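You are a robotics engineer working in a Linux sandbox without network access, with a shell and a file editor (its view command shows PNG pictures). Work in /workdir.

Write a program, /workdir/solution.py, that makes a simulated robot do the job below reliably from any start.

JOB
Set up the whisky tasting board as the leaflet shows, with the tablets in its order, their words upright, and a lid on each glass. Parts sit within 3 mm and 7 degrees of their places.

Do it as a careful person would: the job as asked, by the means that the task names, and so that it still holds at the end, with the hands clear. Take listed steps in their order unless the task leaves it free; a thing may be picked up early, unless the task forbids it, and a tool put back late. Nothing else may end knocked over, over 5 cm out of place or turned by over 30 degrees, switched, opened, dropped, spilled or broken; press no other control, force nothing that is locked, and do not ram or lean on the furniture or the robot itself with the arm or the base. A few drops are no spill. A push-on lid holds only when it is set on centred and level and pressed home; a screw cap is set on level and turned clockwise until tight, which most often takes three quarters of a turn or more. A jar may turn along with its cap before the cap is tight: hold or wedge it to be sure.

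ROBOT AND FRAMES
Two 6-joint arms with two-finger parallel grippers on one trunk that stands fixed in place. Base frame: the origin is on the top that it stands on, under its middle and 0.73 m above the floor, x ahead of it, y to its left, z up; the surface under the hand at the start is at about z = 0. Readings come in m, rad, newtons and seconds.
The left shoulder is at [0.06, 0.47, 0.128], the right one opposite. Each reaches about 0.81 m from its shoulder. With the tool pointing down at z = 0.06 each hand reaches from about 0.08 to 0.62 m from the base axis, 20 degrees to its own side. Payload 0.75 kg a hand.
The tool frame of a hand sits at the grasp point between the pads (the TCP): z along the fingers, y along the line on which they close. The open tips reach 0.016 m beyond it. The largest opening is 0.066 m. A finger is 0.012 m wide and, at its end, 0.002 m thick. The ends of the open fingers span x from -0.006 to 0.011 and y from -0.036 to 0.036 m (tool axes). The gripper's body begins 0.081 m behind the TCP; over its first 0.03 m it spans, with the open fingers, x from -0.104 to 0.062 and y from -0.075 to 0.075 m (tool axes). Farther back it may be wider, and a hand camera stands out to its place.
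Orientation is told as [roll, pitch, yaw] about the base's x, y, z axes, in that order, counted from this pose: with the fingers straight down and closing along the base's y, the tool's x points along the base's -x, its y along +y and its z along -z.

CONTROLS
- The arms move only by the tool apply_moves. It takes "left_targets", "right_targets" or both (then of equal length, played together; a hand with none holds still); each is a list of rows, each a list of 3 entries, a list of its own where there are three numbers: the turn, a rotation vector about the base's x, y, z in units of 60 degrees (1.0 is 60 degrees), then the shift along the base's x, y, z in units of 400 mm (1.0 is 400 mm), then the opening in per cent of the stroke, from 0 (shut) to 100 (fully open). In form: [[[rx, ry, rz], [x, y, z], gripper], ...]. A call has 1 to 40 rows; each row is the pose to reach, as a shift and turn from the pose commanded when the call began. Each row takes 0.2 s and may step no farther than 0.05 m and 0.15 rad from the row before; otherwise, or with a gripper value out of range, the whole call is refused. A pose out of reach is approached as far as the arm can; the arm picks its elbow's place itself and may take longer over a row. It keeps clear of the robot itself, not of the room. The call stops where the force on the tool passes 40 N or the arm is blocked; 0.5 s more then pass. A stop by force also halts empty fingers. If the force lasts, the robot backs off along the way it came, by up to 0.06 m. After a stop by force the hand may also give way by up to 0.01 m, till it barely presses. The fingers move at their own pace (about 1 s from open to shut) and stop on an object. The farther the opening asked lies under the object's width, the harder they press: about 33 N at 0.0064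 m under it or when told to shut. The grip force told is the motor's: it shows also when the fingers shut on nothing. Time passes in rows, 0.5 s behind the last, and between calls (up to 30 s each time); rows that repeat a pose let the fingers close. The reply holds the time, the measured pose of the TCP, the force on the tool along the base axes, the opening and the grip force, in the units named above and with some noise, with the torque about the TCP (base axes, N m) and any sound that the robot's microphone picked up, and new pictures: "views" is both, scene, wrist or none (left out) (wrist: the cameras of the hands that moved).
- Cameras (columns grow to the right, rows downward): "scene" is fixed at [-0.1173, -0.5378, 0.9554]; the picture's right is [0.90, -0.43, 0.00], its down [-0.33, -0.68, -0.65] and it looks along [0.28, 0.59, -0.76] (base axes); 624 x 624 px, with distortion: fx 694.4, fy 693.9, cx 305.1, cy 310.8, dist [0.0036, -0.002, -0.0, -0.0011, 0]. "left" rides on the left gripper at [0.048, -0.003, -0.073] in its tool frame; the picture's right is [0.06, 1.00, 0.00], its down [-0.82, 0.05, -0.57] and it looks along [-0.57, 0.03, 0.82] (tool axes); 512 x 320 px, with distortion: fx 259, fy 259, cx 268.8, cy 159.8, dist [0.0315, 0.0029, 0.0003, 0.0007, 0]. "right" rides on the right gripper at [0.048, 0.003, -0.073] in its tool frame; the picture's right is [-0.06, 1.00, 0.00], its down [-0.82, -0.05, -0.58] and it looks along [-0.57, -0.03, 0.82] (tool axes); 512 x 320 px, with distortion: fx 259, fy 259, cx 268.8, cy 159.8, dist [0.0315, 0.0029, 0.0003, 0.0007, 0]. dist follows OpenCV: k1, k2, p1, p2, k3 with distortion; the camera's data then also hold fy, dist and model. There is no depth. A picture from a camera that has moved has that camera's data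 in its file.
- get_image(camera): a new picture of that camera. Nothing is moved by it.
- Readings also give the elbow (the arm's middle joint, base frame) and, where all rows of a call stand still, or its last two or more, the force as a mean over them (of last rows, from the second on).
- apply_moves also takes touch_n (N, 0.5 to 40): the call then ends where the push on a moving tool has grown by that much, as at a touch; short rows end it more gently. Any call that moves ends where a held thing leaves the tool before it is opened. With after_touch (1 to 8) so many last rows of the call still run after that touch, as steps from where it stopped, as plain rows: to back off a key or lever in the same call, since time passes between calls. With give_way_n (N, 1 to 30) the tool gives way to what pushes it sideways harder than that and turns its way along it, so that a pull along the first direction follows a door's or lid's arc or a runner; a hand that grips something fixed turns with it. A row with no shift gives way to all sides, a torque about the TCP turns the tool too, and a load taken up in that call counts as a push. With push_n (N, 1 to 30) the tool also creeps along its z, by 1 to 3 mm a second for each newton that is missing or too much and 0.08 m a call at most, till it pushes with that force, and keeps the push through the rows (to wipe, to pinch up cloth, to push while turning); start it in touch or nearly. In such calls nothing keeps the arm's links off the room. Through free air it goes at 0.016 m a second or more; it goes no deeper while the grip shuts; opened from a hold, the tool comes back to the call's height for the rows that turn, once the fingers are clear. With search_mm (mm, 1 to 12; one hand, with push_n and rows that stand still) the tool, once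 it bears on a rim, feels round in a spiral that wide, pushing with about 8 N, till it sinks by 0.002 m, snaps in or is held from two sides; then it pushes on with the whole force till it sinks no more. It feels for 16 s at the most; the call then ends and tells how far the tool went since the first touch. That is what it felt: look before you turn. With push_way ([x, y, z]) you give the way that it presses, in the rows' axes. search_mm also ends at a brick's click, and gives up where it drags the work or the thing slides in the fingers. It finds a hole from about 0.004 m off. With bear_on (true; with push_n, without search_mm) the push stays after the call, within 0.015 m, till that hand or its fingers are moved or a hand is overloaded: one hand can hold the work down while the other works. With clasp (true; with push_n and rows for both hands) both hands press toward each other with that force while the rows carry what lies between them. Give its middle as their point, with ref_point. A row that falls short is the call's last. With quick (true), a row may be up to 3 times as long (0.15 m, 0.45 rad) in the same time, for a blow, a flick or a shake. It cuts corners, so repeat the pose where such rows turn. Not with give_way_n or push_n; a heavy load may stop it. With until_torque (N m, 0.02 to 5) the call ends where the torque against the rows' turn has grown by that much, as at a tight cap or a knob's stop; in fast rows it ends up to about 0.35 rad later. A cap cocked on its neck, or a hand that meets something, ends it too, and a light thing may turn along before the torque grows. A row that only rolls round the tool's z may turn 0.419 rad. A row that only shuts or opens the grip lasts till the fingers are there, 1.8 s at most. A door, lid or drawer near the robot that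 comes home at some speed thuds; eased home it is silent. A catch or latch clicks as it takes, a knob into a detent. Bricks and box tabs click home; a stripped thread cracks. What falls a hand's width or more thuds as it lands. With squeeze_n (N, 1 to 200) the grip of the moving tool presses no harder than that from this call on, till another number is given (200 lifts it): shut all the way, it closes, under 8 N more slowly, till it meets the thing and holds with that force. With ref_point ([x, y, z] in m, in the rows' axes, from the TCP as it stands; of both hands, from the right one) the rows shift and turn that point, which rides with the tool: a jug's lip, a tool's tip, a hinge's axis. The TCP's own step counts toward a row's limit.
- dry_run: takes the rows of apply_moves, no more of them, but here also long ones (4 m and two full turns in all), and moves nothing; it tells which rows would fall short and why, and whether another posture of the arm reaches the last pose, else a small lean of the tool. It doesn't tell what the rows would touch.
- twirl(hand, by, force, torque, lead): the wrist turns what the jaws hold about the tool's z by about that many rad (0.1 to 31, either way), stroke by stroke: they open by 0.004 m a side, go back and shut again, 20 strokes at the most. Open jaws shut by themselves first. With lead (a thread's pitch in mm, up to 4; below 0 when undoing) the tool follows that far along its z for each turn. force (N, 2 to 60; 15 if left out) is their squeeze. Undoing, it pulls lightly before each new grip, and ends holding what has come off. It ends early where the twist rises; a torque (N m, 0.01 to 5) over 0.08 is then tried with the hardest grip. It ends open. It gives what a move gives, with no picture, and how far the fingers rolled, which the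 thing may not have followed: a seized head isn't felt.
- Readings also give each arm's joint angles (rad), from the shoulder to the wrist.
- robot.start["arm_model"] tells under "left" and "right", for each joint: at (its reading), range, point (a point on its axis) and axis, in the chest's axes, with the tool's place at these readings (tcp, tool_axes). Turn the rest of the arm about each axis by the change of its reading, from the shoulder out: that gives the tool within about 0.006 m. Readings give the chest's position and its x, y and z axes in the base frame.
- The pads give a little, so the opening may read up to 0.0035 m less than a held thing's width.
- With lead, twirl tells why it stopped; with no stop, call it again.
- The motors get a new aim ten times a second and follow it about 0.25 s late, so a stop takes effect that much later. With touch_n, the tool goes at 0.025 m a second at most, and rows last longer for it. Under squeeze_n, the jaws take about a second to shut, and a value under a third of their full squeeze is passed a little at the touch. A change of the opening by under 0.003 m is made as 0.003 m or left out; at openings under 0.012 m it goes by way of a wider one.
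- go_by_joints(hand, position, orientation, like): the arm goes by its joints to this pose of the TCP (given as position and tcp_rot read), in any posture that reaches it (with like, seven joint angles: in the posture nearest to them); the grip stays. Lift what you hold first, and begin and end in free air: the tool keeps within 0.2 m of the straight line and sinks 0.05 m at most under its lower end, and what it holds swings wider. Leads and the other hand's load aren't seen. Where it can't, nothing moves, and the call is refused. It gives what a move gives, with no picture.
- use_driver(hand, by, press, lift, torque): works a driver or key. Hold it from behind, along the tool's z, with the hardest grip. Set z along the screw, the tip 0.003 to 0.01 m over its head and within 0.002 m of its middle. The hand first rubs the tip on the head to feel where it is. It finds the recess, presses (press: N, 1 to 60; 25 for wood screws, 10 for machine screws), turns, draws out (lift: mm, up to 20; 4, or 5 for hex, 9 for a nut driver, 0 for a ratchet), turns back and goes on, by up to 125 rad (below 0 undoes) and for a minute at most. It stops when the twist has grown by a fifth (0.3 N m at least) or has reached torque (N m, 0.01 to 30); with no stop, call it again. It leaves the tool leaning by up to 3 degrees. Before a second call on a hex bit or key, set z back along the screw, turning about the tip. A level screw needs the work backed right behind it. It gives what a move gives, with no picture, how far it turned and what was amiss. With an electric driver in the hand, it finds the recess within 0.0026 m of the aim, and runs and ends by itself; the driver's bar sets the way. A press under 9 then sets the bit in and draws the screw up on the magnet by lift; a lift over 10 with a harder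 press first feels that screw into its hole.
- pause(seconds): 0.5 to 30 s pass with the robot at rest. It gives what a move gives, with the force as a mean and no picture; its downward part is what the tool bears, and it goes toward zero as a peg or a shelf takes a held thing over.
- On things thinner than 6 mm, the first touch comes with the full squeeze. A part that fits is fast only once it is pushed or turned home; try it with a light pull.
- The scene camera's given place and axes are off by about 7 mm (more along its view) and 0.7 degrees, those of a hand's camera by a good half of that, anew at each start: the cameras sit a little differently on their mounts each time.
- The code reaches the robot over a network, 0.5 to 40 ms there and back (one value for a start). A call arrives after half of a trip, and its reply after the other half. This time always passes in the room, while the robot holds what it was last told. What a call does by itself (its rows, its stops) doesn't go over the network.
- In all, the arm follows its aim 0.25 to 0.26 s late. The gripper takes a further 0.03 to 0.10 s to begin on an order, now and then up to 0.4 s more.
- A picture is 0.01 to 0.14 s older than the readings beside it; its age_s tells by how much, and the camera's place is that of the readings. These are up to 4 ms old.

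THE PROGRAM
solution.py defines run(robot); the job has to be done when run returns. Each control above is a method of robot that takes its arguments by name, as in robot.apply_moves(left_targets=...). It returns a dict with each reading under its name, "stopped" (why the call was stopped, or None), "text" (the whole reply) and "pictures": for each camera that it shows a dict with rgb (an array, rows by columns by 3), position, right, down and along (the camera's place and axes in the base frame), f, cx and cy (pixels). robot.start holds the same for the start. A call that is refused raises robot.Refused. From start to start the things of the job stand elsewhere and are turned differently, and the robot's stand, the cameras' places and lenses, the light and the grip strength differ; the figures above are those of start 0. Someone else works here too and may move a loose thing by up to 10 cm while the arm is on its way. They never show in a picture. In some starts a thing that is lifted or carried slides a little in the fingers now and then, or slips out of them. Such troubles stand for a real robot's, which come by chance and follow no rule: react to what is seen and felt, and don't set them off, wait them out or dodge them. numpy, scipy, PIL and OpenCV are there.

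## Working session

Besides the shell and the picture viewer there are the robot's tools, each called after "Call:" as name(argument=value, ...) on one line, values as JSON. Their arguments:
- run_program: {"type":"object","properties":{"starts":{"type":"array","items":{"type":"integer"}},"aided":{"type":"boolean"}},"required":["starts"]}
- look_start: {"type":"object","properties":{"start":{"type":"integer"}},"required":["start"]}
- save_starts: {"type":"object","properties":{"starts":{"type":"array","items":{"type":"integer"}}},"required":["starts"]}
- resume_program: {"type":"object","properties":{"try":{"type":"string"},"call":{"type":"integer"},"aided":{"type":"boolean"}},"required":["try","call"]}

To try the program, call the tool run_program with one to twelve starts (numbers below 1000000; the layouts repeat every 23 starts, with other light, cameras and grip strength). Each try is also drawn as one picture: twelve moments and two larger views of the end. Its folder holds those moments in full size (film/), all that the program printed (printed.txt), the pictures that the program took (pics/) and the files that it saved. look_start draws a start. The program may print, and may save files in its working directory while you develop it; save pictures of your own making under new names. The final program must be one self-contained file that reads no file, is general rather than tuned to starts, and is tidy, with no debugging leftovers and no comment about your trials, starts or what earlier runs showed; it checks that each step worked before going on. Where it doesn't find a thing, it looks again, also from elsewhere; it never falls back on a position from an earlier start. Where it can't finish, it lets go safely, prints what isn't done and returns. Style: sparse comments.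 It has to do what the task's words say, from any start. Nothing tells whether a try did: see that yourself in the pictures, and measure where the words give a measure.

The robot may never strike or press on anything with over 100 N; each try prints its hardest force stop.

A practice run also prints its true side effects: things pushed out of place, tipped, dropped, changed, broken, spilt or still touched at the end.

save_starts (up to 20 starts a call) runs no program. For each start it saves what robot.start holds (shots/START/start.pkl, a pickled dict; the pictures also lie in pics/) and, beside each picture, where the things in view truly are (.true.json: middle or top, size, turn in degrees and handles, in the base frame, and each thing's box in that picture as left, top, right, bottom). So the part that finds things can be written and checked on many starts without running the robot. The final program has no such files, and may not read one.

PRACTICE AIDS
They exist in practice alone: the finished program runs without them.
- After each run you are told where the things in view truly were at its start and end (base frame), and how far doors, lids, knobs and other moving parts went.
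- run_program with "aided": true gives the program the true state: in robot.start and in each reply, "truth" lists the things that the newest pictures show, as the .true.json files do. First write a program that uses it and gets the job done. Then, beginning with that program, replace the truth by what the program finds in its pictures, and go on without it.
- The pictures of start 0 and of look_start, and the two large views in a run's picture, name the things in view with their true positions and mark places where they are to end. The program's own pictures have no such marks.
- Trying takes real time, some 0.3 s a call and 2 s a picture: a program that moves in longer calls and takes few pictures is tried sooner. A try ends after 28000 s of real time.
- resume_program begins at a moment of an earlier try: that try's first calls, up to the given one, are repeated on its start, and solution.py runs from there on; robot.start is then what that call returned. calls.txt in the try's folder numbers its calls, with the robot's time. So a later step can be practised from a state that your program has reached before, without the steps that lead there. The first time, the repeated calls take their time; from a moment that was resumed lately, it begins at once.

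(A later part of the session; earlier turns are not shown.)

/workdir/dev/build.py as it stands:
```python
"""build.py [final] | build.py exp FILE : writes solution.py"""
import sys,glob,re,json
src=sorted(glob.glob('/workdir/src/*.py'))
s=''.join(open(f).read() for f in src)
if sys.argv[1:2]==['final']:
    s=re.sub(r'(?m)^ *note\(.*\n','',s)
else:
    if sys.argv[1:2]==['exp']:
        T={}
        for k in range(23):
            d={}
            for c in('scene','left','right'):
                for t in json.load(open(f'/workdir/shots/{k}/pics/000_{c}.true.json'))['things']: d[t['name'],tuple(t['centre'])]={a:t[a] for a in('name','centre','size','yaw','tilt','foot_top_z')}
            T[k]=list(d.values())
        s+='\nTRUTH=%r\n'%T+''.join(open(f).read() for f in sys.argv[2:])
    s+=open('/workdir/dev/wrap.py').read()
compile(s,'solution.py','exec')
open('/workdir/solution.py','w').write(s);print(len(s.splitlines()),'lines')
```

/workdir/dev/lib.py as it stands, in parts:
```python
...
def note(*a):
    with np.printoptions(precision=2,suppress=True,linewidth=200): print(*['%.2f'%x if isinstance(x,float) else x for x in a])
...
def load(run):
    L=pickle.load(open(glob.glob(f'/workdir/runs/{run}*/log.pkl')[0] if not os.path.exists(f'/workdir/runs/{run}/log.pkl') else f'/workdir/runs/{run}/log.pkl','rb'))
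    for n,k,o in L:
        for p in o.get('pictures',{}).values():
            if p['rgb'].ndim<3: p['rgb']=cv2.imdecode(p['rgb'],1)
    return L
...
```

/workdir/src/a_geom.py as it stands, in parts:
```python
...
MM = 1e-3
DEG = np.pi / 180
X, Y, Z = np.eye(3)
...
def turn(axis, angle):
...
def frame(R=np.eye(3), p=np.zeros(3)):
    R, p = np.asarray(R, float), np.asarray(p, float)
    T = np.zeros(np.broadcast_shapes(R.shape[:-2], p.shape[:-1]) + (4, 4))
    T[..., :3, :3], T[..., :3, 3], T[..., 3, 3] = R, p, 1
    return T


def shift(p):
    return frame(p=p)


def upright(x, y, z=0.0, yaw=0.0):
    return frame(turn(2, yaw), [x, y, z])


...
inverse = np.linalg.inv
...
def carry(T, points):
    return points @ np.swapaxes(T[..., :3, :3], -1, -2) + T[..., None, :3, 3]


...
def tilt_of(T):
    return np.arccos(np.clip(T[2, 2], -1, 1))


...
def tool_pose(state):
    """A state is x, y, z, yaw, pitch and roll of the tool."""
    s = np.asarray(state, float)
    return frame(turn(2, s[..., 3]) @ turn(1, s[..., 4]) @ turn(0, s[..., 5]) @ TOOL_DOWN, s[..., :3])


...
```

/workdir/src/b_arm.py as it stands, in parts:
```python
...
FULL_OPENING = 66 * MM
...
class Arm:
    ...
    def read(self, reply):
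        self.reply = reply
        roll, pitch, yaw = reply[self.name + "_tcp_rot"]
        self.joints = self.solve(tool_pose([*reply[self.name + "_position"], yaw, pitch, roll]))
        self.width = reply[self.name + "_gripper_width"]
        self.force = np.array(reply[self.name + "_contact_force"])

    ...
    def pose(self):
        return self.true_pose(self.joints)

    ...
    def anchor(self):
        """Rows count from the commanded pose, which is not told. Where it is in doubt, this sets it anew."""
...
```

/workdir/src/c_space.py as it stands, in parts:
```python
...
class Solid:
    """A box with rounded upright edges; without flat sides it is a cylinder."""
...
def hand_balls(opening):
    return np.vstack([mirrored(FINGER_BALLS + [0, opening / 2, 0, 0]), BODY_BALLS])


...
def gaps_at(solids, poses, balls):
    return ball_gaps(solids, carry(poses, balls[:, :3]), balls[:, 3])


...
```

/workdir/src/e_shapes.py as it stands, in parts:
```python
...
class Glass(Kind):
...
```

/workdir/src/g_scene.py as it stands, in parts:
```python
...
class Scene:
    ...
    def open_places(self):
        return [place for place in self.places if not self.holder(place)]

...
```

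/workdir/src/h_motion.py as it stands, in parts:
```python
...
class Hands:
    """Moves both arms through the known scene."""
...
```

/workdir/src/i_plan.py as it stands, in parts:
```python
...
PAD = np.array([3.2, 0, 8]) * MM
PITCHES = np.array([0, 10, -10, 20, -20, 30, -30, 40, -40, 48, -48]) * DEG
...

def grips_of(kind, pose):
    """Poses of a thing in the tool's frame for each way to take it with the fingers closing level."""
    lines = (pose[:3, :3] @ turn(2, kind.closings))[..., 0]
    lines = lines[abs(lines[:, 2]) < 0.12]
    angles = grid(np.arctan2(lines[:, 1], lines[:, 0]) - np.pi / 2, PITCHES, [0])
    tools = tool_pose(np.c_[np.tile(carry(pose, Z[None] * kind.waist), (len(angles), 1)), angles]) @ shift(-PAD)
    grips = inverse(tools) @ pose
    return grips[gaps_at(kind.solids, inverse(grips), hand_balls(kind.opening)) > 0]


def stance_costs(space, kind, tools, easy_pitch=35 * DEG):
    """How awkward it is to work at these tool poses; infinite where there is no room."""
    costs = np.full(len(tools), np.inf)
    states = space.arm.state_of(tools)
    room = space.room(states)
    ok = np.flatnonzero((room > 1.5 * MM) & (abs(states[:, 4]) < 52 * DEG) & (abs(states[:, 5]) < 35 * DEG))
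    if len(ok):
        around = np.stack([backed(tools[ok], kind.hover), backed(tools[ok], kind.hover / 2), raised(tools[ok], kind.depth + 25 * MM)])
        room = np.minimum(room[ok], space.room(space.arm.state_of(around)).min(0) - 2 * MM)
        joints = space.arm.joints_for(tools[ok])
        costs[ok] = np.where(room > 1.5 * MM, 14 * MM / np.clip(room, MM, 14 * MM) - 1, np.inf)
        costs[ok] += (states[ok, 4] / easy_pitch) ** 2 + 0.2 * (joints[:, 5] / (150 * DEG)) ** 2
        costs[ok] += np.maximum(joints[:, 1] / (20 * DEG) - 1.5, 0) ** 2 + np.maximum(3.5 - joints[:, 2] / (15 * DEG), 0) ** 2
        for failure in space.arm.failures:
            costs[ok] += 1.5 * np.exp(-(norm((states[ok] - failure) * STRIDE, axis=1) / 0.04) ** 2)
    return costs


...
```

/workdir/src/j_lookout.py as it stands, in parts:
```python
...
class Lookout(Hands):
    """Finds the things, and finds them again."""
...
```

View /workdir/runs/018_start85/film.png

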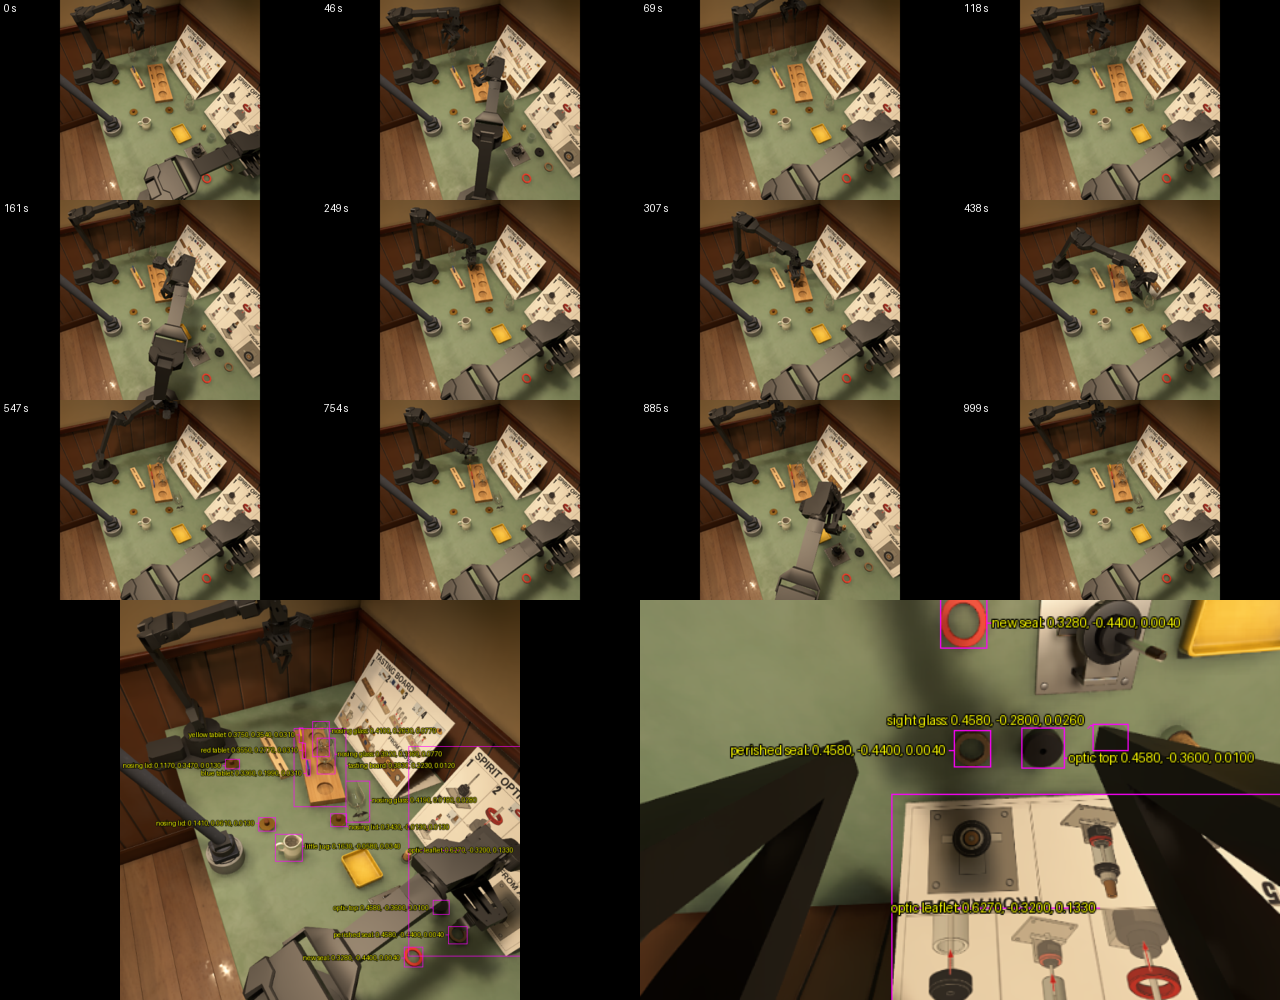

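```bash
cd /workdir && cat > tmp/sl.py <<'E'
import glob,pickle,re,numpy as np
for d in sorted(glob.glob('runs/01[1-9]*')):
    try: L=pickle.load(open(d+'/log.pkl','rb'))
    except Exception as e: print(d,'none');continue
    N=open(d+'/notes.txt').read().splitlines()
    moves=[(int(l.split()[0]),l) for l in N if ' MOVE ' in l]
    out=[]
    for i,(n,k,o) in enumerate(L):
        st=o.get('stopped')
        if st and 'left the tool' in st:
            m=[l for j,l in moves if j<i][-1].split()
            h='left' if 'left_targets' in k else 'right'
            out.append('%d %s z=%.0f rows=%d/%s'%(i,m[2] if m[2] in('glass','lid','jug') else 'tablet',o[h+'_position'][2]*1000,len(k[h+'_targets']),re.search(r'row (\d+)',st).group(1)))
    print(d[5:],len(moves),out)
E
python3 tmp/sl.py; python3 dev/sum.py 015 | grep -o "^015_start[0-9]*\|[a-z]* <[0-9]* slid[^>]*>" | tr '\n' ' '; cat src/c_space.py
```

```text
011_start0 0 []
011_start3 0 []
012_start18 1 []
012_start3 1 []
012_start47 2 []
012_start9 1 []
013_start18 13 []
013_start3 13 []
013_start9 14 []
014_start48 11 []
014_start50 6 ['194 glass z=117 rows=7/7']
014_start51 13 ['235 glass z=132 rows=27/6']
014_start52 11 []
014_start53 11 []
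014_start54 12 []
015_start55 13 []
015_start56 12 []
015_start57 12 []
015_start58 11 []
015_start59 7 []
015_start60 12 []
015_start61 10 []
015_start62 14 []
015_start63 11 []
015_start64 12 []
016_start59 0 []
017_start74 12 []
017_start82 10 ['415 lid z=140 rows=28/9']
017_start84 5 ['239 glass z=170 rows=27/10']
017_start85 4 ['199 glass z=144 rows=19/8']
018_start82 11 []
018_start84 10 []
018_start85 8 ['235 glass z=139 rows=19/17', '265 glass z=137 rows=24/7']
015_start55  <302 slid 4deg 7mm s0.64> 015_start56 015_start57 gla <268 slid 1deg 4mm s0.89> 015_start58 015_start59 015_start60 blu <165 slid 1deg 4mm s0.98>  <372 slid 18deg 4mm s0.94>  <379 slid 16deg 4mm s0.94> 015_start61 blu <163 slid 1deg 6mm s1.00> 015_start62 015_start63 gla <241 slid 18deg 30mm s0.35>  <249 slid 1deg 4mm s0.34>  <257 slid 16deg 28mm s0.42>  <265 slid 3deg 8mm s0.53> 015_start64 blu <190 slid 4deg 5mm s0.96>  <198 slid 7deg 7mm s0.98> 

# ---------------------------------------------------------------- free space

class Solid:
    """A box with rounded upright edges; without flat sides it is a cylinder."""

    def __init__(self, pose, low, high, radius=0.0, half=(0.0, 0.0)):
        self.pose, self.low, self.high, self.radius, self.half = pose, low, high, radius, half
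        self.back = inverse(pose).astype(np.float32)
        ends = [(-h - radius, h + radius) for h in half]
        corners = carry(pose, grid(*ends, (low, high)))
        self.bounds = corners.min(0), corners.max(0)

    def moved(self, T):
        return Solid(T @ self.pose, self.low, self.high, self.radius, self.half)

    def corners(self):
        rim = circle(self.radius, 0, 12)[:, None] + grid(*[(-h, h) for h in self.half], (self.low, self.high))
        return carry(self.pose, rim.reshape(-1, 3))

    def distance(self, points):
        x, y, z = self.back[:3, :3] @ points.T + self.back[:3, 3:]
        x, y = abs(x) - self.half[0], abs(y) - self.half[1]
        side = np.sqrt(np.maximum(x, 0) ** 2 + np.maximum(y, 0) ** 2) + np.minimum(np.maximum(x, y), 0) - self.radius
        end = np.maximum(self.low - z, z - self.high)
        return np.sqrt(np.maximum(side, 0) ** 2 + np.maximum(end, 0) ** 2) + np.minimum(np.maximum(side, end), 0)


def block(low, high):
    low, high = np.array(low, float), np.array(high, float)
    middle = (low + high) / 2
    return Solid(upright(*middle[:2]), low[2], high[2], half=(high - middle)[:2])


def rod(a, b, radius):
    z = unit(b - a)
    x = unit(np.cross(z, X if abs(z[0]) < 0.9 else Y))
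    return Solid(frame(np.stack([x, np.cross(z, x), z], 1), a), -radius, norm(b - a) + radius, radius)


def beads(first, last, count):
    """A row of balls, each as x, y, z and radius, from millimetres."""
    return np.linspace(first, last, count) * MM


FINGER_BALLS = np.vstack([
    beads((0, 1, 13, 2.8), (-22, 8, -48, 8), 7),
    beads((7, 1, 13, 2.8), (24, 24, -58, 12), 8),
    beads((26, 10, -64, 13), (-16, 18, -68, 15), 3),
])
BODY_BALLS = np.vstack([
    beads((12, -58, -97, 19), (12, 58, -97, 19), 6),
    beads((-14, -58, -97, 19), (-14, 58, -97, 19), 6),
    beads((48, -5, -76, 17), (48, 5, -88, 17), 2),
    beads((-50, 0, -112, 26), (-85, -6, -108, 28), 2),
    beads((-85, 6, -108, 28), (-85, 0, -135, 28), 2),
    beads((0, 0, -125, 40), (0, 0, -186, 42), 3),
])
LINK_SHARES = np.array([[0.5, 0.5, 0, 0], [0, 1, 0, 0]] + [[0, 0, 1 - k, k] for k in (0, 0.2, 0.4, 0.6, 0.8)])
LINK_RADII = np.array([35, 60, 40, 38, 38, 42, 42]) * MM
REACH_OUT = 50 * MM
TRUNK = [Solid(np.eye(4), 0, 0.9, 0.035), Solid(np.eye(4), 0, 0.07, 0.052)]
# The robot, going by its readings, keeps these balls of the hand off the axis of the arm's foot.
WARY_BALLS = np.array([(-1, 39, -65, 154), (58, 11, -112, 118), (-3, 34, -7, 136)]) * MM


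def mirrored(balls):
    return np.vstack([balls, balls * [1, -1, 1, 1]])


def hand_balls(opening):
    return np.vstack([mirrored(FINGER_BALLS + [0, opening / 2, 0, 0]), BODY_BALLS])


def ball_gaps(solids, centres, radii):
    """The free distance round each set of balls, up to REACH_OUT."""
    points = centres.reshape(-1, 3).astype(np.float32)
    radii = np.broadcast_to(radii, centres.shape[:-1]).ravel().astype(np.float32)
    gaps = np.full(len(points), REACH_OUT, np.float32)
    reach = radii + np.float32(REACH_OUT)
    low, high = np.ascontiguousarray(points.T - reach), np.ascontiguousarray(points.T + reach)
    for solid in solids:
        (x0, y0, z0), (x1, y1, z1) = np.float32(solid.bounds)
        near = np.flatnonzero((low[2] < z1) & (low[0] < x1) & (low[1] < y1) & (high[0] > x0) & (high[1] > y0) & (high[2] > z0))
        if len(near):
            gaps[near] = np.minimum(gaps[near], solid.distance(points[near]) - radii[near])
    return gaps.reshape(centres.shape[:-1]).min(-1)


def gaps_at(solids, poses, balls):
    return ball_gaps(solids, carry(poses, balls[:, :3]), balls[:, 3])


class Space:
    """Where one arm may be, with a given opening and load, among the given solids."""

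    def __init__(self, arm, solids, opening, load=None):
        self.arm, self.solids = arm, solids
        self.balls = hand_balls(opening) if load is None else np.vstack([hand_balls(opening), load])

    def room(self, states):
        """Clearance of each state; it is negative where the joints can't reach."""
        states = np.asarray(states, float)
        flat = states.reshape(-1, 6)
        arm, T = self.arm, tool_pose(flat)
        q = arm.joints_for(T)
        q[:, 5] = q[:, 0] - flat[:, 3] + wrap(q[:, 5] - q[:, 0] + flat[:, 3])
        slack = np.minimum(q - JOINT_LOW, JOINT_HIGH - q).min(-1) - 2 * DEG
        room = np.minimum(slack * 0.3 + 8 * MM, REACH_OUT)
        room[slack < 0] = slack[slack < 0] * 0.3 - 20 * MM
        ok = slack >= 0
        if ok.any():
            read = arm.forward(q[ok])
            room[ok] = np.min([room[ok], gaps_at(self.solids + arm.base, T[ok], self.balls),
                               ball_gaps(self.solids, LINK_SHARES @ arm.true_links(q[ok]), LINK_RADII),
                               gaps_at([arm.core], read, mirrored(WARY_BALLS)), gaps_at(TRUNK, read, BODY_BALLS) - 4 * MM], 0)
        return room.reshape(states.shape[:-1])

    def polar(self, states):
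        d = states[..., :2] - self.arm.shoulder[:2]
        return np.concatenate([np.stack([norm(d, axis=-1), np.arctan2(d[..., 1], d[..., 0])], -1), states[..., 2:]], -1)

    def unpolar(self, s):
        xy = self.arm.shoulder[:2] + s[..., :1] * np.stack([np.cos(s[..., 1]), np.sin(s[..., 1])], -1)
        return np.concatenate([xy, s[..., 2:]], -1)

    def route(self, start, goal, cruise=0.0, steady=False):
        """A smooth way between two states as (states, clearances), or None.

        It keeps the tool above cruise where it can; if steady, the pitch changes no more than it must.
        """
        rng = np.random.default_rng(0)
        a, b = self.polar(start), self.polar(goal)
        ends = self.room([start, goal])
        far = norm(goal[:3] - start[:3])
        share = np.array([0, 0, 0.15, 0.5, 0.85, 1, 1])[:, None]
        mean = a + share * (b - a)
        mean[1:-1, 2] = np.maximum(mean[1:-1, 2], min(max(a[2], b[2], cruise), min(a[2], b[2]) + far))
        spread = np.array([0.03, 0.08, 0.05, 0.2, 0.03 if steady else 0.15, 0]) * np.array([0, 0.5, 1, 1.3, 1, 0.5, 0])[:, None]
        count = int(np.clip(20 + far / 0.015 + abs(b[3] - a[3]) / 0.2, 24, 56))
        best = np.inf, None, None
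        for attempt in range(14):
            scale = np.array([0.3, 0.6, 1.0, 1.6])[np.arange(48) % 4, None, None] * (0.5 if best[1] is not None else 1)
            knots = mean + spread * scale * rng.normal(size=(48, 7, 6))
            knots[0] = mean
            ways = self.unpolar(spline(count) @ knots)
            room = self.room(ways)
            steps = norm(np.diff(ways, axis=1) * STRIDE, axis=-1)
            out = [norm((ways - end) * STRIDE, axis=-1) for end in (start, goal)]
            needed = np.minimum(np.minimum(ends[0] - 1.5 * MM + 0.08 * out[0], ends[1] - 1.5 * MM + 0.08 * out[1]), 10 * MM)
            wanted = np.minimum(np.minimum(ends[0] + 0.5 * out[0], ends[1] + 0.5 * out[1]), 35 * MM)
            level = np.minimum(cruise, np.minimum(*(end[2] + 2 * norm(ways[..., :2] - end[:2], axis=-1) for end in (start, goal))))
            lack = np.maximum(needed - room, 0).max(1)
            cost = (steps.sum(1) + 40 * np.maximum(wanted - room, 0).mean(1) + 5 * np.maximum(wanted - room, 0).max(1)
                    + 10 * np.maximum(level - ways[..., 2], 0).mean(1) + (lack > 0) * (2 + 50 * lack))
            i = cost.argmin()
            mean = knots[i]
            if lack[i] == 0:
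                gain, best = best[0] - cost[i], (cost[i], ways[i], room[i])
                if gain < 0.02 or cost[i] < 1.1 * steps[i].sum():
                    break
        return None if best[1] is None else best[1:]


STRIDE = np.array([1, 1, 1, 0.08, 0.15, 0.15])


def spline(count, knots=7):
    """Weights that turn knots into a smooth line from the first to the last."""
    ticks = np.r_[0, 0, np.linspace(0, 1, knots - 1), 1, 1]
    return BSpline(ticks, np.eye(knots), 2)(np.linspace(0, 1, count))
```

```bash
cd /workdir && cat src/a_geom.py src/d_view.py; cat dev/sum.py; python3 -c "
import json;print(json.load(open('shots/9/pics/000_scene.true.json'))['things'][:3])"
```

```text
"""Sets up the whisky tasting board: tablets, glasses, lids and jug, in the leaflet's order."""
import copy
from collections import Counter, namedtuple
from contextlib import contextmanager, suppress
from itertools import permutations

import cv2
import numpy as np
from scipy.interpolate import BSpline, make_interp_spline
from scipy.optimize import least_squares
from scipy.spatial.transform import Rotation

MM = 1e-3
DEG = np.pi / 180
X, Y, Z = np.eye(3)
TOOL_DOWN = np.diag([-1.0, 1.0, -1.0])


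class Trouble(Exception):
    """A step did not work out."""


# ---------------------------------------------------------------- geometry

def turn(axis, angle):
    angle = np.asarray(angle, float)
    i, j = (axis + 1) % 3, (axis + 2) % 3
    R = np.zeros(angle.shape + (3, 3))
    R[..., axis, axis] = 1
    R[..., i, i] = R[..., j, j] = np.cos(angle)
    R[..., j, i] = np.sin(angle)
    R[..., i, j] = -np.sin(angle)
    return R


def frame(R=np.eye(3), p=np.zeros(3)):
    R, p = np.asarray(R, float), np.asarray(p, float)
    T = np.zeros(np.broadcast_shapes(R.shape[:-2], p.shape[:-1]) + (4, 4))
    T[..., :3, :3], T[..., :3, 3], T[..., 3, 3] = R, p, 1
    return T


def shift(p):
    return frame(p=p)


def upright(x, y, z=0.0, yaw=0.0):
    return frame(turn(2, yaw), [x, y, z])


def backed(tools, distance):
    return tools @ shift([0, 0, -distance])


def raised(poses, height):
    return shift([0, 0, height]) @ poses


def twist(v):
    """Pose from a rotation vector and a shift."""
    return frame(Rotation.from_rotvec(v[..., :3]).as_matrix(), v[..., 3:])


def untwist(T):
    return np.concatenate([Rotation.from_matrix(T[..., :3, :3]).as_rotvec(), T[..., :3, 3]], -1)


inverse = np.linalg.inv
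norm = np.linalg.norm


def carry(T, points):
    return points @ np.swapaxes(T[..., :3, :3], -1, -2) + T[..., None, :3, 3]


def unit(v):
    return v / (norm(v, axis=-1, keepdims=True) + 1e-12)


def wrap(angle):
    return (angle + np.pi) % (2 * np.pi) - np.pi


def yaw_of(T):
    return np.arctan2(T[1, 0], T[0, 0])


def tilt_of(T):
    return np.arccos(np.clip(T[2, 2], -1, 1))


def gap(A, B):
    return norm(A[:2, 3] - B[:2, 3])


def tool_pose(state):
    """A state is x, y, z, yaw, pitch and roll of the tool."""
    s = np.asarray(state, float)
    return frame(turn(2, s[..., 3]) @ turn(1, s[..., 4]) @ turn(0, s[..., 5]) @ TOOL_DOWN, s[..., :3])


def circle(radius, z, count=48):
    a = np.arange(count) * 2 * np.pi / count
    return np.stack([radius * np.cos(a), radius * np.sin(a), np.full(count, float(z))], 1)


def grid(*axes):
    return np.stack(np.meshgrid(*axes, indexing="ij"), -1).reshape(-1, len(axes))




# ---------------------------------------------------------------- pictures

STEP, FALL, DARK_LINE, THIN_LINE, ANY_LINE = range(5)
FINGER_OUTLINE = np.array([[20.3, 29.0, -45], [8.7, 0.2, 15.6], [-1.15, -0.2, 14.5], [-23.3, 6.0, -45]]) * MM


def sample(image, uv):
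    flat = uv.astype(np.float32).reshape(uv.shape[0], -1, 2)
    values = cv2.remap(image, flat, None, cv2.INTER_LINEAR, borderMode=cv2.BORDER_REPLICATE)
    return values.reshape(uv.shape[:-1] + image.shape[2:])


def blur(image, sigma):
    return cv2.GaussianBlur(image, (0, 0), sigma)


def hues(colours):
    """Red and blue against green, on a log scale."""
    return np.log((colours[..., ::2] + 6) / (colours[..., 1:2] + 6))


def finger_outlines(width):
    return [(FINGER_OUTLINE + [0, width / 2, 0]) * [1, side, 1] for side in (1, -1)]


def contrast(change, colour):
    """Strength of a change of colour; one of hue counts more than one of light."""
    level = norm(colour, axis=-1) + 25
    light = (change * colour).sum(-1) / (level - 24.9)
    return np.sqrt(0.6 * light ** 2 + 6 * np.maximum((change ** 2).sum(-1) - light ** 2, 0)) / level


class View:
    """A picture of a hand camera with the readings that go with it."""

    def __init__(self, arm, picture):
        self.arm, self.joints, self.width = arm, arm.joints, arm.width
        self.image = blur(picture["rgb"].astype(np.float32), 0.7)
        self.focal = np.array([picture["f"], picture.get("fy", picture["f"])], np.float32)
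        self.centre = np.array([picture["cx"], picture["cy"]], np.float32)
        self.lens = np.float32(picture["dist"])
        self.place()

    def place(self, spare=0.0):
        """Takes over the arm's present calibration. With spare, edges that touch the fingers' insides stay in sight."""
        self.tool = self.arm.true_pose(self.joints)
        self.pose = self.tool @ self.arm.mount
        self.size, self.free, self.maps = np.array(self.image.shape[1::-1]), np.ones(self.image.shape[:2], np.uint8), {}
        for outline in finger_outlines(self.width + 2 * spare):
            self.hide(carry(self.tool, outline), 4)

    def copy(self, shrink=1, spare=0.0):
        """The same view with nothing but the fingers left out, its picture so many times smaller."""
        view = copy.copy(self)
        view.image = cv2.resize(self.image, None, fx=1 / shrink, fy=1 / shrink, interpolation=cv2.INTER_AREA)
        view.focal, view.centre = self.focal / shrink, (self.centre + 0.5) / shrink - 0.5
        view.place(spare)
        return view

    def hide(self, points, margin):
        """Leaves out the part of the picture that a convex thing covers."""
        points = carry(inverse(self.pose), points)
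        points = points[points[:, 2] > 8 * MM]
        if len(points) > 2:
            hull = cv2.convexHull(np.clip(self.pixels(points), -4000, 4000).astype(np.int32))
            cv2.fillConvexPoly(self.free, hull, 0)
            cv2.polylines(self.free, [hull], True, 0, 2 * margin)

    def pixels(self, points):
        """Where points given in the camera's frame show."""
        z = np.maximum(points[..., 2], 1e-3)
        x, y = points[..., 0] / z, points[..., 1] / z
        k1, k2, p1, p2, _ = self.lens
        rr = np.minimum(x * x + y * y, 3)
        gain = 1 + rr * (k1 + rr * k2) + 2 * (p1 * y + p2 * x)
        return np.stack([x * gain + p2 * rr, y * gain + p1 * rr], -1) * self.focal + self.centre

    def project(self, points):
        return self.pixels(carry(inverse(self.pose), points))

    def shows(self, uv):
        inside = (uv[..., 0] > 2) & (uv[..., 1] > 2) & (uv[..., 0] < self.size[0] - 3) & (uv[..., 1] < self.size[1] - 3)
        u, v = (np.where(inside, uv[..., i] + 0.5, 0).astype(np.int32) for i in (0, 1))
        return inside & (self.free[v, u] > 0)

    def edges_near(self, uv, normals, kinds, scale, spread):
        """How far along each normal the nearest fitting edge lies, and how clear it is."""
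        half = np.select([kinds < DARK_LINE, kinds == THIN_LINE], [0.5, 1.5], np.clip(1.1 * MM * scale, 1.5, 6))[:, None, None]
        ticks = np.arange(-2.5 * spread - 1.5, 2.5 * spread + 1.6, 0.5)
        spots = uv[:, None] + normals[:, None] * ticks[:, None]
        along = normals[:, None, ::-1] * [1, -1]

        def strip(across):
            return sum(sample(self.image, spots + normals[:, None] * across + along * k) for k in (-1, 0, 1)) / 3

        before, after = strip(-half), strip(half)
        colour = (before + after).mean(1, keepdims=True) / 2
        fall = (before - after)[..., 0] / (colour[..., 0] + 15)
        kind = kinds[:, None]
        strength = np.where(kind == FALL, fall, contrast(before - after, colour))
        if (kinds >= DARK_LINE).any():
            middle = (strip(-half / 3) + strip(half / 3)).mean(-1) / 2
            level = colour.mean(-1) + 15
            dip, uneven = ((before + after).mean(-1) / 2 - middle) / level, 0.3 * abs((before - after).mean(-1)) / level
            strength = np.where(kind < DARK_LINE, strength, (np.where(kind == ANY_LINE, abs(dip), dip) - uneven) / 2)
        low, mid, high = strength[:, :-2], strength[:, 1:-1], strength[:, 2:]
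        peaks = (mid >= low) & (mid > high) & (mid > 0.015)
        merit = peaks * np.sqrt(np.clip(mid, 0, 0.2)) * np.exp(-0.5 * (ticks[1:-1] / spread / 1.5) ** 2)
        pick = np.arange(len(uv)), merit.argmax(1)
        low, mid, high = low[pick], mid[pick], high[pick]
        offsets = ticks[1:-1][pick[1]] + 0.25 * (low - high) / np.minimum(low - 2 * mid + high, -1e-6)
        return offsets * peaks[pick], peaks[pick] * np.clip(mid / 0.06, 0, 1)

    def edge_map(self, lines, tolerance):
        """For eight directions, how clear an edge or a dark line there is near each pixel."""
        if (lines, tolerance) not in self.maps:
            image = self.image
            if lines:
                grey = image.mean(-1)
                xx, xy, yy = (cv2.Sobel(grey, -1, a, 2 - a) / 4 for a in (2, 1, 0))
                strength = np.maximum(np.sqrt((xx - yy) ** 2 + 4 * xy ** 2) - 0.5 * np.maximum(-xx - yy, 0) * 4, 0)
                strength *= (xx + yy > 0) / (blur(grey, 2) + 15) / 0.1
            else:
                dx, dy = cv2.Sobel(image, -1, 1, 0) / 8, cv2.Sobel(image, -1, 0, 1) / 8
                xx, yy = contrast(dx, image) ** 2, contrast(dy, image) ** 2
                xy = (contrast(dx + dy, image) ** 2 - xx - yy) / 2
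                xx, xy, yy = blur(xx, 0.8), blur(xy, 0.8), blur(yy, 0.8)
                strength = ((xx - yy) ** 2 + 4 * xy ** 2) ** 0.25 / 0.08
            strength = np.clip(strength * 1.15 - 0.15, 0, 1) * self.free
            double = np.arctan2(2 * xy, xx - yy)
            disc = cv2.getStructuringElement(cv2.MORPH_ELLIPSE, (2 * tolerance + 1,) * 2)
            layers = []
            for k in range(8):
                layer = strength * np.clip(2.5 * np.cos(double - k * np.pi / 4) - 1.2, 0, 1)
                layer = blur(cv2.dilate(layer, disc), 0.6 * tolerance)
                layers.append(255 * layer * (1 - 0.7 * blur(layer, 4 + 2 * tolerance)))
            self.maps[lines, tolerance] = np.array(layers).astype(np.uint8)
        return self.maps[lines, tolerance]


# ---------------------------------------------------------------- outlines and their fit

class Outline:
    """The edges that a shape shows from a given eye point."""

    def __init__(self):
        self.creases, self.flanks, self.tubes = np.zeros((0, 15)), np.zeros((0, 5)), np.zeros((0, 8))

    def sweep(self, corners, origins, outward, up, kind=STEP, inner=False):
        """Adds the creases of an anticlockwise profile at each station; inner ones show within the silhouette too."""
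        corners = np.array(corners, float) * MM
        sides = unit(np.diff(corners, axis=0))[:, ::-1] * [1, -1]
        axes = np.stack(np.broadcast_arrays(outward, up, origins)[:2], 1)
        for corner, first, second in zip(corners[1:-1], sides, sides[1:]):
            parts = [origins + corner @ axes, np.cross(axes[:, 0], axes[:, 1]), first @ axes, second @ axes]
            flags = [kind, inner, first[0] * second[1] > first[1] * second[0]]
            self.creases = np.vstack([self.creases, np.c_[np.hstack(parts), np.tile(flags, (len(axes), 1))]])
        return self

    def rims(self, corners, count=40, centre=(0, 0, 0), **options):
        return self.sweep(corners, np.tile(np.array(centre, float) * MM, (count, 1)), circle(1, 0, count), Z, **options)

    def straight(self, corners, first, last, outward, up, count, **options):
        origins = np.linspace(first, last, count) * MM
        return self.sweep(corners, origins, np.array(outward, float), np.array(up, float), **options)

    def flank(self, profile, count, kind=STEP):
        """Adds the sides of a turned body with this profile of radii and heights."""
        points, tangents = along_curve(np.array(profile, float) * MM, count)
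        self.flanks = np.vstack([self.flanks, np.c_[points, tangents[:, 1], -tangents[:, 0], np.full(count, kind)]])
        return self

    def tube(self, path, radius, count, kind=STEP):
        points, tangents = along_curve(np.array(path, float) * MM, count)
        self.tubes = np.vstack([self.tubes, np.c_[points, tangents, np.tile([radius * MM, kind], (count, 1))]])
        return self

    def seen_from(self, eye):
        """Points on the edges, the outward normals of their planes of sight, and their kinds."""
        points, tangents, first, second = (self.creases[:, k:k + 3] for k in (0, 3, 6, 9))
        rays = points - eye
        front = [(rays * normal).sum(1) < 0 for normal in (first, second)]
        planes = unit(np.cross(rays, tangents))
        outward = np.where((front[0] & front[1])[:, None], first, first + second)
        planes *= np.sign((planes * outward).sum(1, keepdims=True))
        keep = np.where(front[0] == front[1], front[0] * self.creases[:, 13], self.creases[:, 14]) > 0
        found = [np.c_[points, planes, self.creases[:, 12]][keep]]
        r, z, nr, nz, kinds = self.flanks.T
        cosine = (nr * r - nz * (eye[2] - z)) / (nr * np.hypot(eye[0], eye[1]) + 1e-12)
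        centres, radii = self.tubes[:, :3], self.tubes[:, 6:7]
        across = unit(np.cross(centres - eye, self.tubes[:, 3:6]))
        for side in (1, -1):
            angle = np.arctan2(eye[1], eye[0]) + side * np.arccos(np.clip(cosine, -1, 1))
            c, s = np.cos(angle), np.sin(angle)
            found.append(np.c_[r * c, r * s, z, nr * c, nr * s, nz, kinds][abs(cosine) < 0.95])
            found.append(np.c_[centres + side * radii * across, side * across, self.tubes[:, 7]][(radii[:, 0] > 0) | (side > 0)])
        found = np.vstack(found)
        return found[:, :3], found[:, 3:6], found[:, 6].astype(int)


def along_curve(corners, count):
    lengths = np.r_[0, np.cumsum(norm(np.diff(corners, axis=0), axis=1))]
    curve = make_interp_spline(lengths, corners, min(2, len(corners) - 1))
    at = (np.arange(count) + 0.5) / count * lengths[-1]
    return curve(at), unit(curve(at, 1))


Fit = namedtuple("Fit", "pose support closeness count weight")
FINE, COARSE = (3, 2, 1.5, 1.5), (8, 6, 4, 3, 2, 1.5)


def fit(outline, pose, views, play, pivot=None, spreads=(4, 3, 2, 1.5, 1, 1)):
    """Draws an outline onto the edges in the views.

    play is how far the pose may be off, in degrees and mm about the pivot. The result tells what share
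    of the edge points found an edge, how closely, how many were in sight, and how well they fix the pose.
    """
    pivot = pose if pivot is None else pivot
    local = inverse(pivot) @ pose
    prior = np.diag(1 / (np.array(play, float) * np.repeat([DEG, MM], 3)) ** 2)
    change = np.zeros(6)
    for spread in spreads:
        placed, rows = twist(change) @ local, [np.zeros((0, 8))]
        for view in views:
            T = inverse(view.pose) @ pivot @ placed
            points, planes, kinds = outline.seen_from(inverse(T)[:3, 3])
            seen, facing = carry(T, points), planes @ T[:3, :3].T
            uv = view.pixels(seen)
            ok = view.shows(uv) & (seen[:, 2] > 15 * MM)
            if ok.any():
                scale = view.focal[0] / seen[ok, 2]
                offsets, clarity = view.edges_near(uv[ok], unit(facing[ok, :2]), kinds[ok], scale, spread)
                lever, push = carry(placed, points[ok]) - change[3:], planes[ok] @ placed[:3, :3].T
                gain = scale / norm(facing[ok, :2], axis=1)
                rows.append(np.c_[np.c_[np.cross(lever, push), push] * gain[:, None], offsets, clarity])
        rows = np.vstack(rows)
        slopes, offsets, clarity = rows[:, :6], rows[:, 6], rows[:, 7]
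        step = np.zeros(6)
        for width in np.array([2, 1.4, 1, 1, 1]) * spread * 0.6:
            trust = clarity / (1 + ((offsets - slopes @ step) / width) ** 2) ** 2 / (0.3 + 0.3 * spread) ** 2
            weight = slopes.T @ (slopes * trust[:, None])
            step = np.linalg.solve(weight + prior, slopes.T @ (trust * offsets) - prior @ change)
        change = change + step
    misses, shares = abs(offsets - slopes @ step), np.minimum(2 * clarity, 1) / max(len(rows), 1)
    return Fit(pivot @ twist(change) @ local, shares @ (misses < spread), shares @ np.exp(-misses ** 2), len(rows), weight)


def match(outline, pose, moves, views, tolerance, most=70):
    """For each move of a pose, how well the outline lies on edges, and in how many views."""
    total, sight = np.zeros((2, len(moves)))
    for view in views:
        back = inverse(view.pose)
        T = back @ pose
        points, planes, kinds = outline.seen_from(inverse(T)[:3, 3])
        keep = np.flatnonzero(kinds < THIN_LINE)
        keep = keep[np.linspace(0, len(keep) - 1, min(most, len(keep))).astype(int)]
        if T[2, 3] < 0.02 or (abs(view.pixels(carry(T, points)) - view.size / 2) > view.size / 2 + 60).any(1).all():
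            continue
        facing = planes[keep] @ T[:3, :3].T
        layer = np.rint(np.arctan2(facing[:, 1], facing[:, 0]) / (np.pi / 8)).astype(int) % 8
        uv = view.pixels(carry(np.float32(back @ moves @ pose), np.float32(points[keep])))
        ok = view.shows(uv)
        u, v = (np.where(ok, uv[..., i] + 0.5, 0).astype(np.int32) for i in (0, 1))
        for lines in set(kinds[keep] == DARK_LINE):
            values = view.edge_map(bool(lines), tolerance)[layer, v, u] * (ok & ((kinds[keep] == DARK_LINE) == lines))
            total += values.mean(1) / 255
        sight += ok.mean(1)
    return total, sight
"""sum.py RUNPREFIX : one line per event"""
import sys,glob,re
for d in sorted(glob.glob(f'/workdir/runs/{sys.argv[1]}*')):
    out=[]
    try: N=open(d+'/notes.txt').read().splitlines()
    except Exception: print(d,'no notes');continue
    for l in N:
        w=l.split()
        if len(w)<2: continue
        if w[1]=='MOVE': out.append('%s:%s%s%s'%(w[0],w[2][:3],'' if w[-1]=='True' else '~','R' if ' right ' in l else ''))
        elif w[1]=='DOWN': out.append('v%.0f'%float(w[2]))
        elif w[1] in('TROUBLE','STOPPED','let'): out.append('\n   ['+l[:150]+']')
        elif w[1]=='in' and w[2]=='hand':
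            v=list(map(float,re.search(r'\[(.*?)\]',l).group(1).split()));r=sum(x*x for x in v[:3])**.5;t=sum(x*x for x in v[3:])**.5
            if r>4 or t>3.5: out.append('<%s slid %.0fdeg %.0fmm s%s>'%(w[0],r,t,l.split('[')[0].split()[-2]))
        elif w[1]=='refit':
            v=list(map(float,re.findall(r'\[(.*?)\]',l)[1].split()));t=sum(x*x for x in v[3:5])**.5;s=max(eval('['+re.findall(r'\[(.*?)\]',l)[0]+']'))
            if t>5 or s<.6: out.append('<%s refit %.0fmm s%.2f>'%(w[0],t,s))
        elif 'Error' in l or 'Traceback' in l or 'Trouble:' in l: out.append('\n   !!'+l)
    print(d.split('/')[-1],' '.join(out))
[{'name': 'tasting board', 'centre': [0.359, 0.205, 0.012], 'size': [0.34, 0.112, 0.024], 'yaw': -89.0, 'tilt': 0, 'foot_top_z': [0.0, 0.024], 'box': [204, 247, 347, 370]}, {'name': 'nosing glass', 'centre': [0.331, 0.457, 0.028], 'size': [0.056, 0.056, 0.125], 'yaw': -113.0, 'tilt': 88, 'foot_top_z': [-0.013, 0.068], 'box': [164, 228, 223, 259]}, {'name': 'nosing lid', 'centre': [0.199, 0.217, 0.013], 'size': [0.048, 0.048, 0.025], 'yaw': 76.0, 'tilt': 0, 'foot_top_z': [0.0, 0.025], 'box': [197, 331, 220, 350]}]
```

```bash
cd /workdir && python3 - <<'E'
p='src/i_plan.py';s=open(p).read()
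old=s[s.index("def grips_of"):s.index("def stance_costs")]
new='''def grips_of(kind, pose):
    """Poses of a thing in the tool's frame for each way to take it with the fingers closing about level."""
    lines = (pose[:3, :3] @ turn(2, kind.closings))[..., 0]
    lines = lines[abs(lines[:, 2]) < 0.55]
    angles = np.c_[np.arctan2(lines[:, 1], lines[:, 0]) - np.pi / 2, np.zeros(len(lines)), np.arcsin(lines[:, 2])]
    tools = tool_pose(np.c_[np.tile(carry(pose, Z[None] * kind.waist), (len(angles), 1)), angles])
    tools = (tools[:, None] @ frame(turn(1, PITCHES)) @ shift(-PAD)).reshape(-1, 4, 4)
    grips = inverse(tools) @ pose
    return grips[gaps_at(kind.solids, inverse(grips), hand_balls(kind.opening)) > 0]


'''
s=s.replace(old,new)
s=s.replace("costs[ok] += (states[ok, 4] / easy_pitch) ** 2 +","costs[ok] += (states[ok, 4] / easy_pitch) ** 2 + (states[ok, 5] / (25 * DEG)) ** 2 +")
open(p,'w').write(s)
E
cat > tmp/drop.py <<'E'

# ---- practice only: drop the carried thing once
import os as _os
_drng=np.random.default_rng(int.from_bytes(_os.urandom(4),'big'))
class _Dropper:
    def __init__(s,arm): s.arm,s.r=arm,arm.robot;s.Refused=s.r.Refused
    def __getattr__(s,n): return getattr(s.r,n)
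    def apply_moves(s,**k):
        a=s.arm;rows=k[a.name+'_targets'];a.robot=s.r
        i=int(_drng.integers(min(3,len(rows)-1),len(rows)))
        g=min(100,100*(a.width+5*MM)/FULL_OPENING)
        rows=[[r[0],r[1],g if j>=i else r[2]] for j,r in enumerate(rows[:i+2])]
        o=s.r.apply_moves(**{a.name+'_targets':rows})
        s.r.pause(seconds=1.5)
        o=dict(s.r.apply_moves(**{a.name+'_targets':[[[0,0,0],[0,0,0],0]]}));o['stopped']='injected drop row %d'%i
        t=s.r.get_image(camera='scene').get('truth',[])
        s.job.lost=[x for x in t if x['tilt']>8 and 'leaflet' not in x['name']]
        note('DROPPED',s.job.held.thing.name,'at',(a.pose@s.job.held.thing.grip)[:3,3]/MM,[(x['name'],x['centre'],x['yaw'],x['tilt']) for x in s.job.lost])
        return o
_go0=Hands.go
def _go(self,arm,state,load=None,without=()):
    if load is not None and self.held:
        th=self.held.thing;n=self.__dict__.setdefault('ndrop',Counter())
        if n[th.kind.name]<DROPS.get(th.kind.name,0) and tilt_of(th.pose)<.2 and not self.__dict__.get('just'):
            n[th.kind.name]+=1;self.just=SPACED;arm.anchor();arm.robot=_Dropper(arm);arm.robot.job=self
    return _go0(self,arm,state,load,without)
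Hands.go=_go
_settle0=Lookout.settle
def _settle(self,*a,**k):
    self.just=False;return _settle0(self,*a,**k)
Lookout.settle=_settle
_la0=Lookout.look_again
def _la(self,spot):
    for x in self.__dict__.get('lost',[]) if SKIP else []:
        kind={'lid':Lid,'jug':Jug,'tablet':Tablet,'glass':Glass}[x['name'].split()[-1]];key=(x['name'],tuple(np.round(x['centre'],2)))
        gone=self.__dict__.setdefault('gone',set())
        if key in gone or kind.name not in SKIP: continue
        gone.add(key)
        ps=[p for p in self.scene.open_places() if p.kind is kind and (kind is not Tablet or p.tint==x['name'].split()[0])]
        if ps: self.scene.places.remove(ps[0]);self.scene.fixed.append(Solid(upright(*x['centre'][:2]),0,.05 if kind in(Jug,Glass) else .03,.035))
    return _la0(self,spot)
Lookout.look_again=_la
E
echo "DROPS=dict(tablet=3,lid=5,jug=3);SKIP=('tablet','lid','jug');SPACED=False" > tmp/cfg.py; python3 dev/build.py exp tmp/drop.py tmp/cfg.py; python3 - <<'E'
exec(open('/workdir/dev/lib.py').read())
for kind,pose in((Glass,upright(.3,.2)),(Glass,upright(.3,.2)@Glass.lying),(Tablet,upright(.3,.2)),(Jug,upright(.3,.2)),(Lid,upright(.3,.2))):
    g=grips_of(kind,pose);print(kind.name,len(g),abs(carry(g,Z[None]*kind.waist)[:,0]-PAD).max())
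E
```

```text
2058 lines
glass 264 1.2967057982926633e-16
glass 100 1.3053794156725473e-16
tablet 22 4.9873299934333204e-17
jug 154 1.1163139851215533e-16
lid 264 1.43982048506075e-16
```

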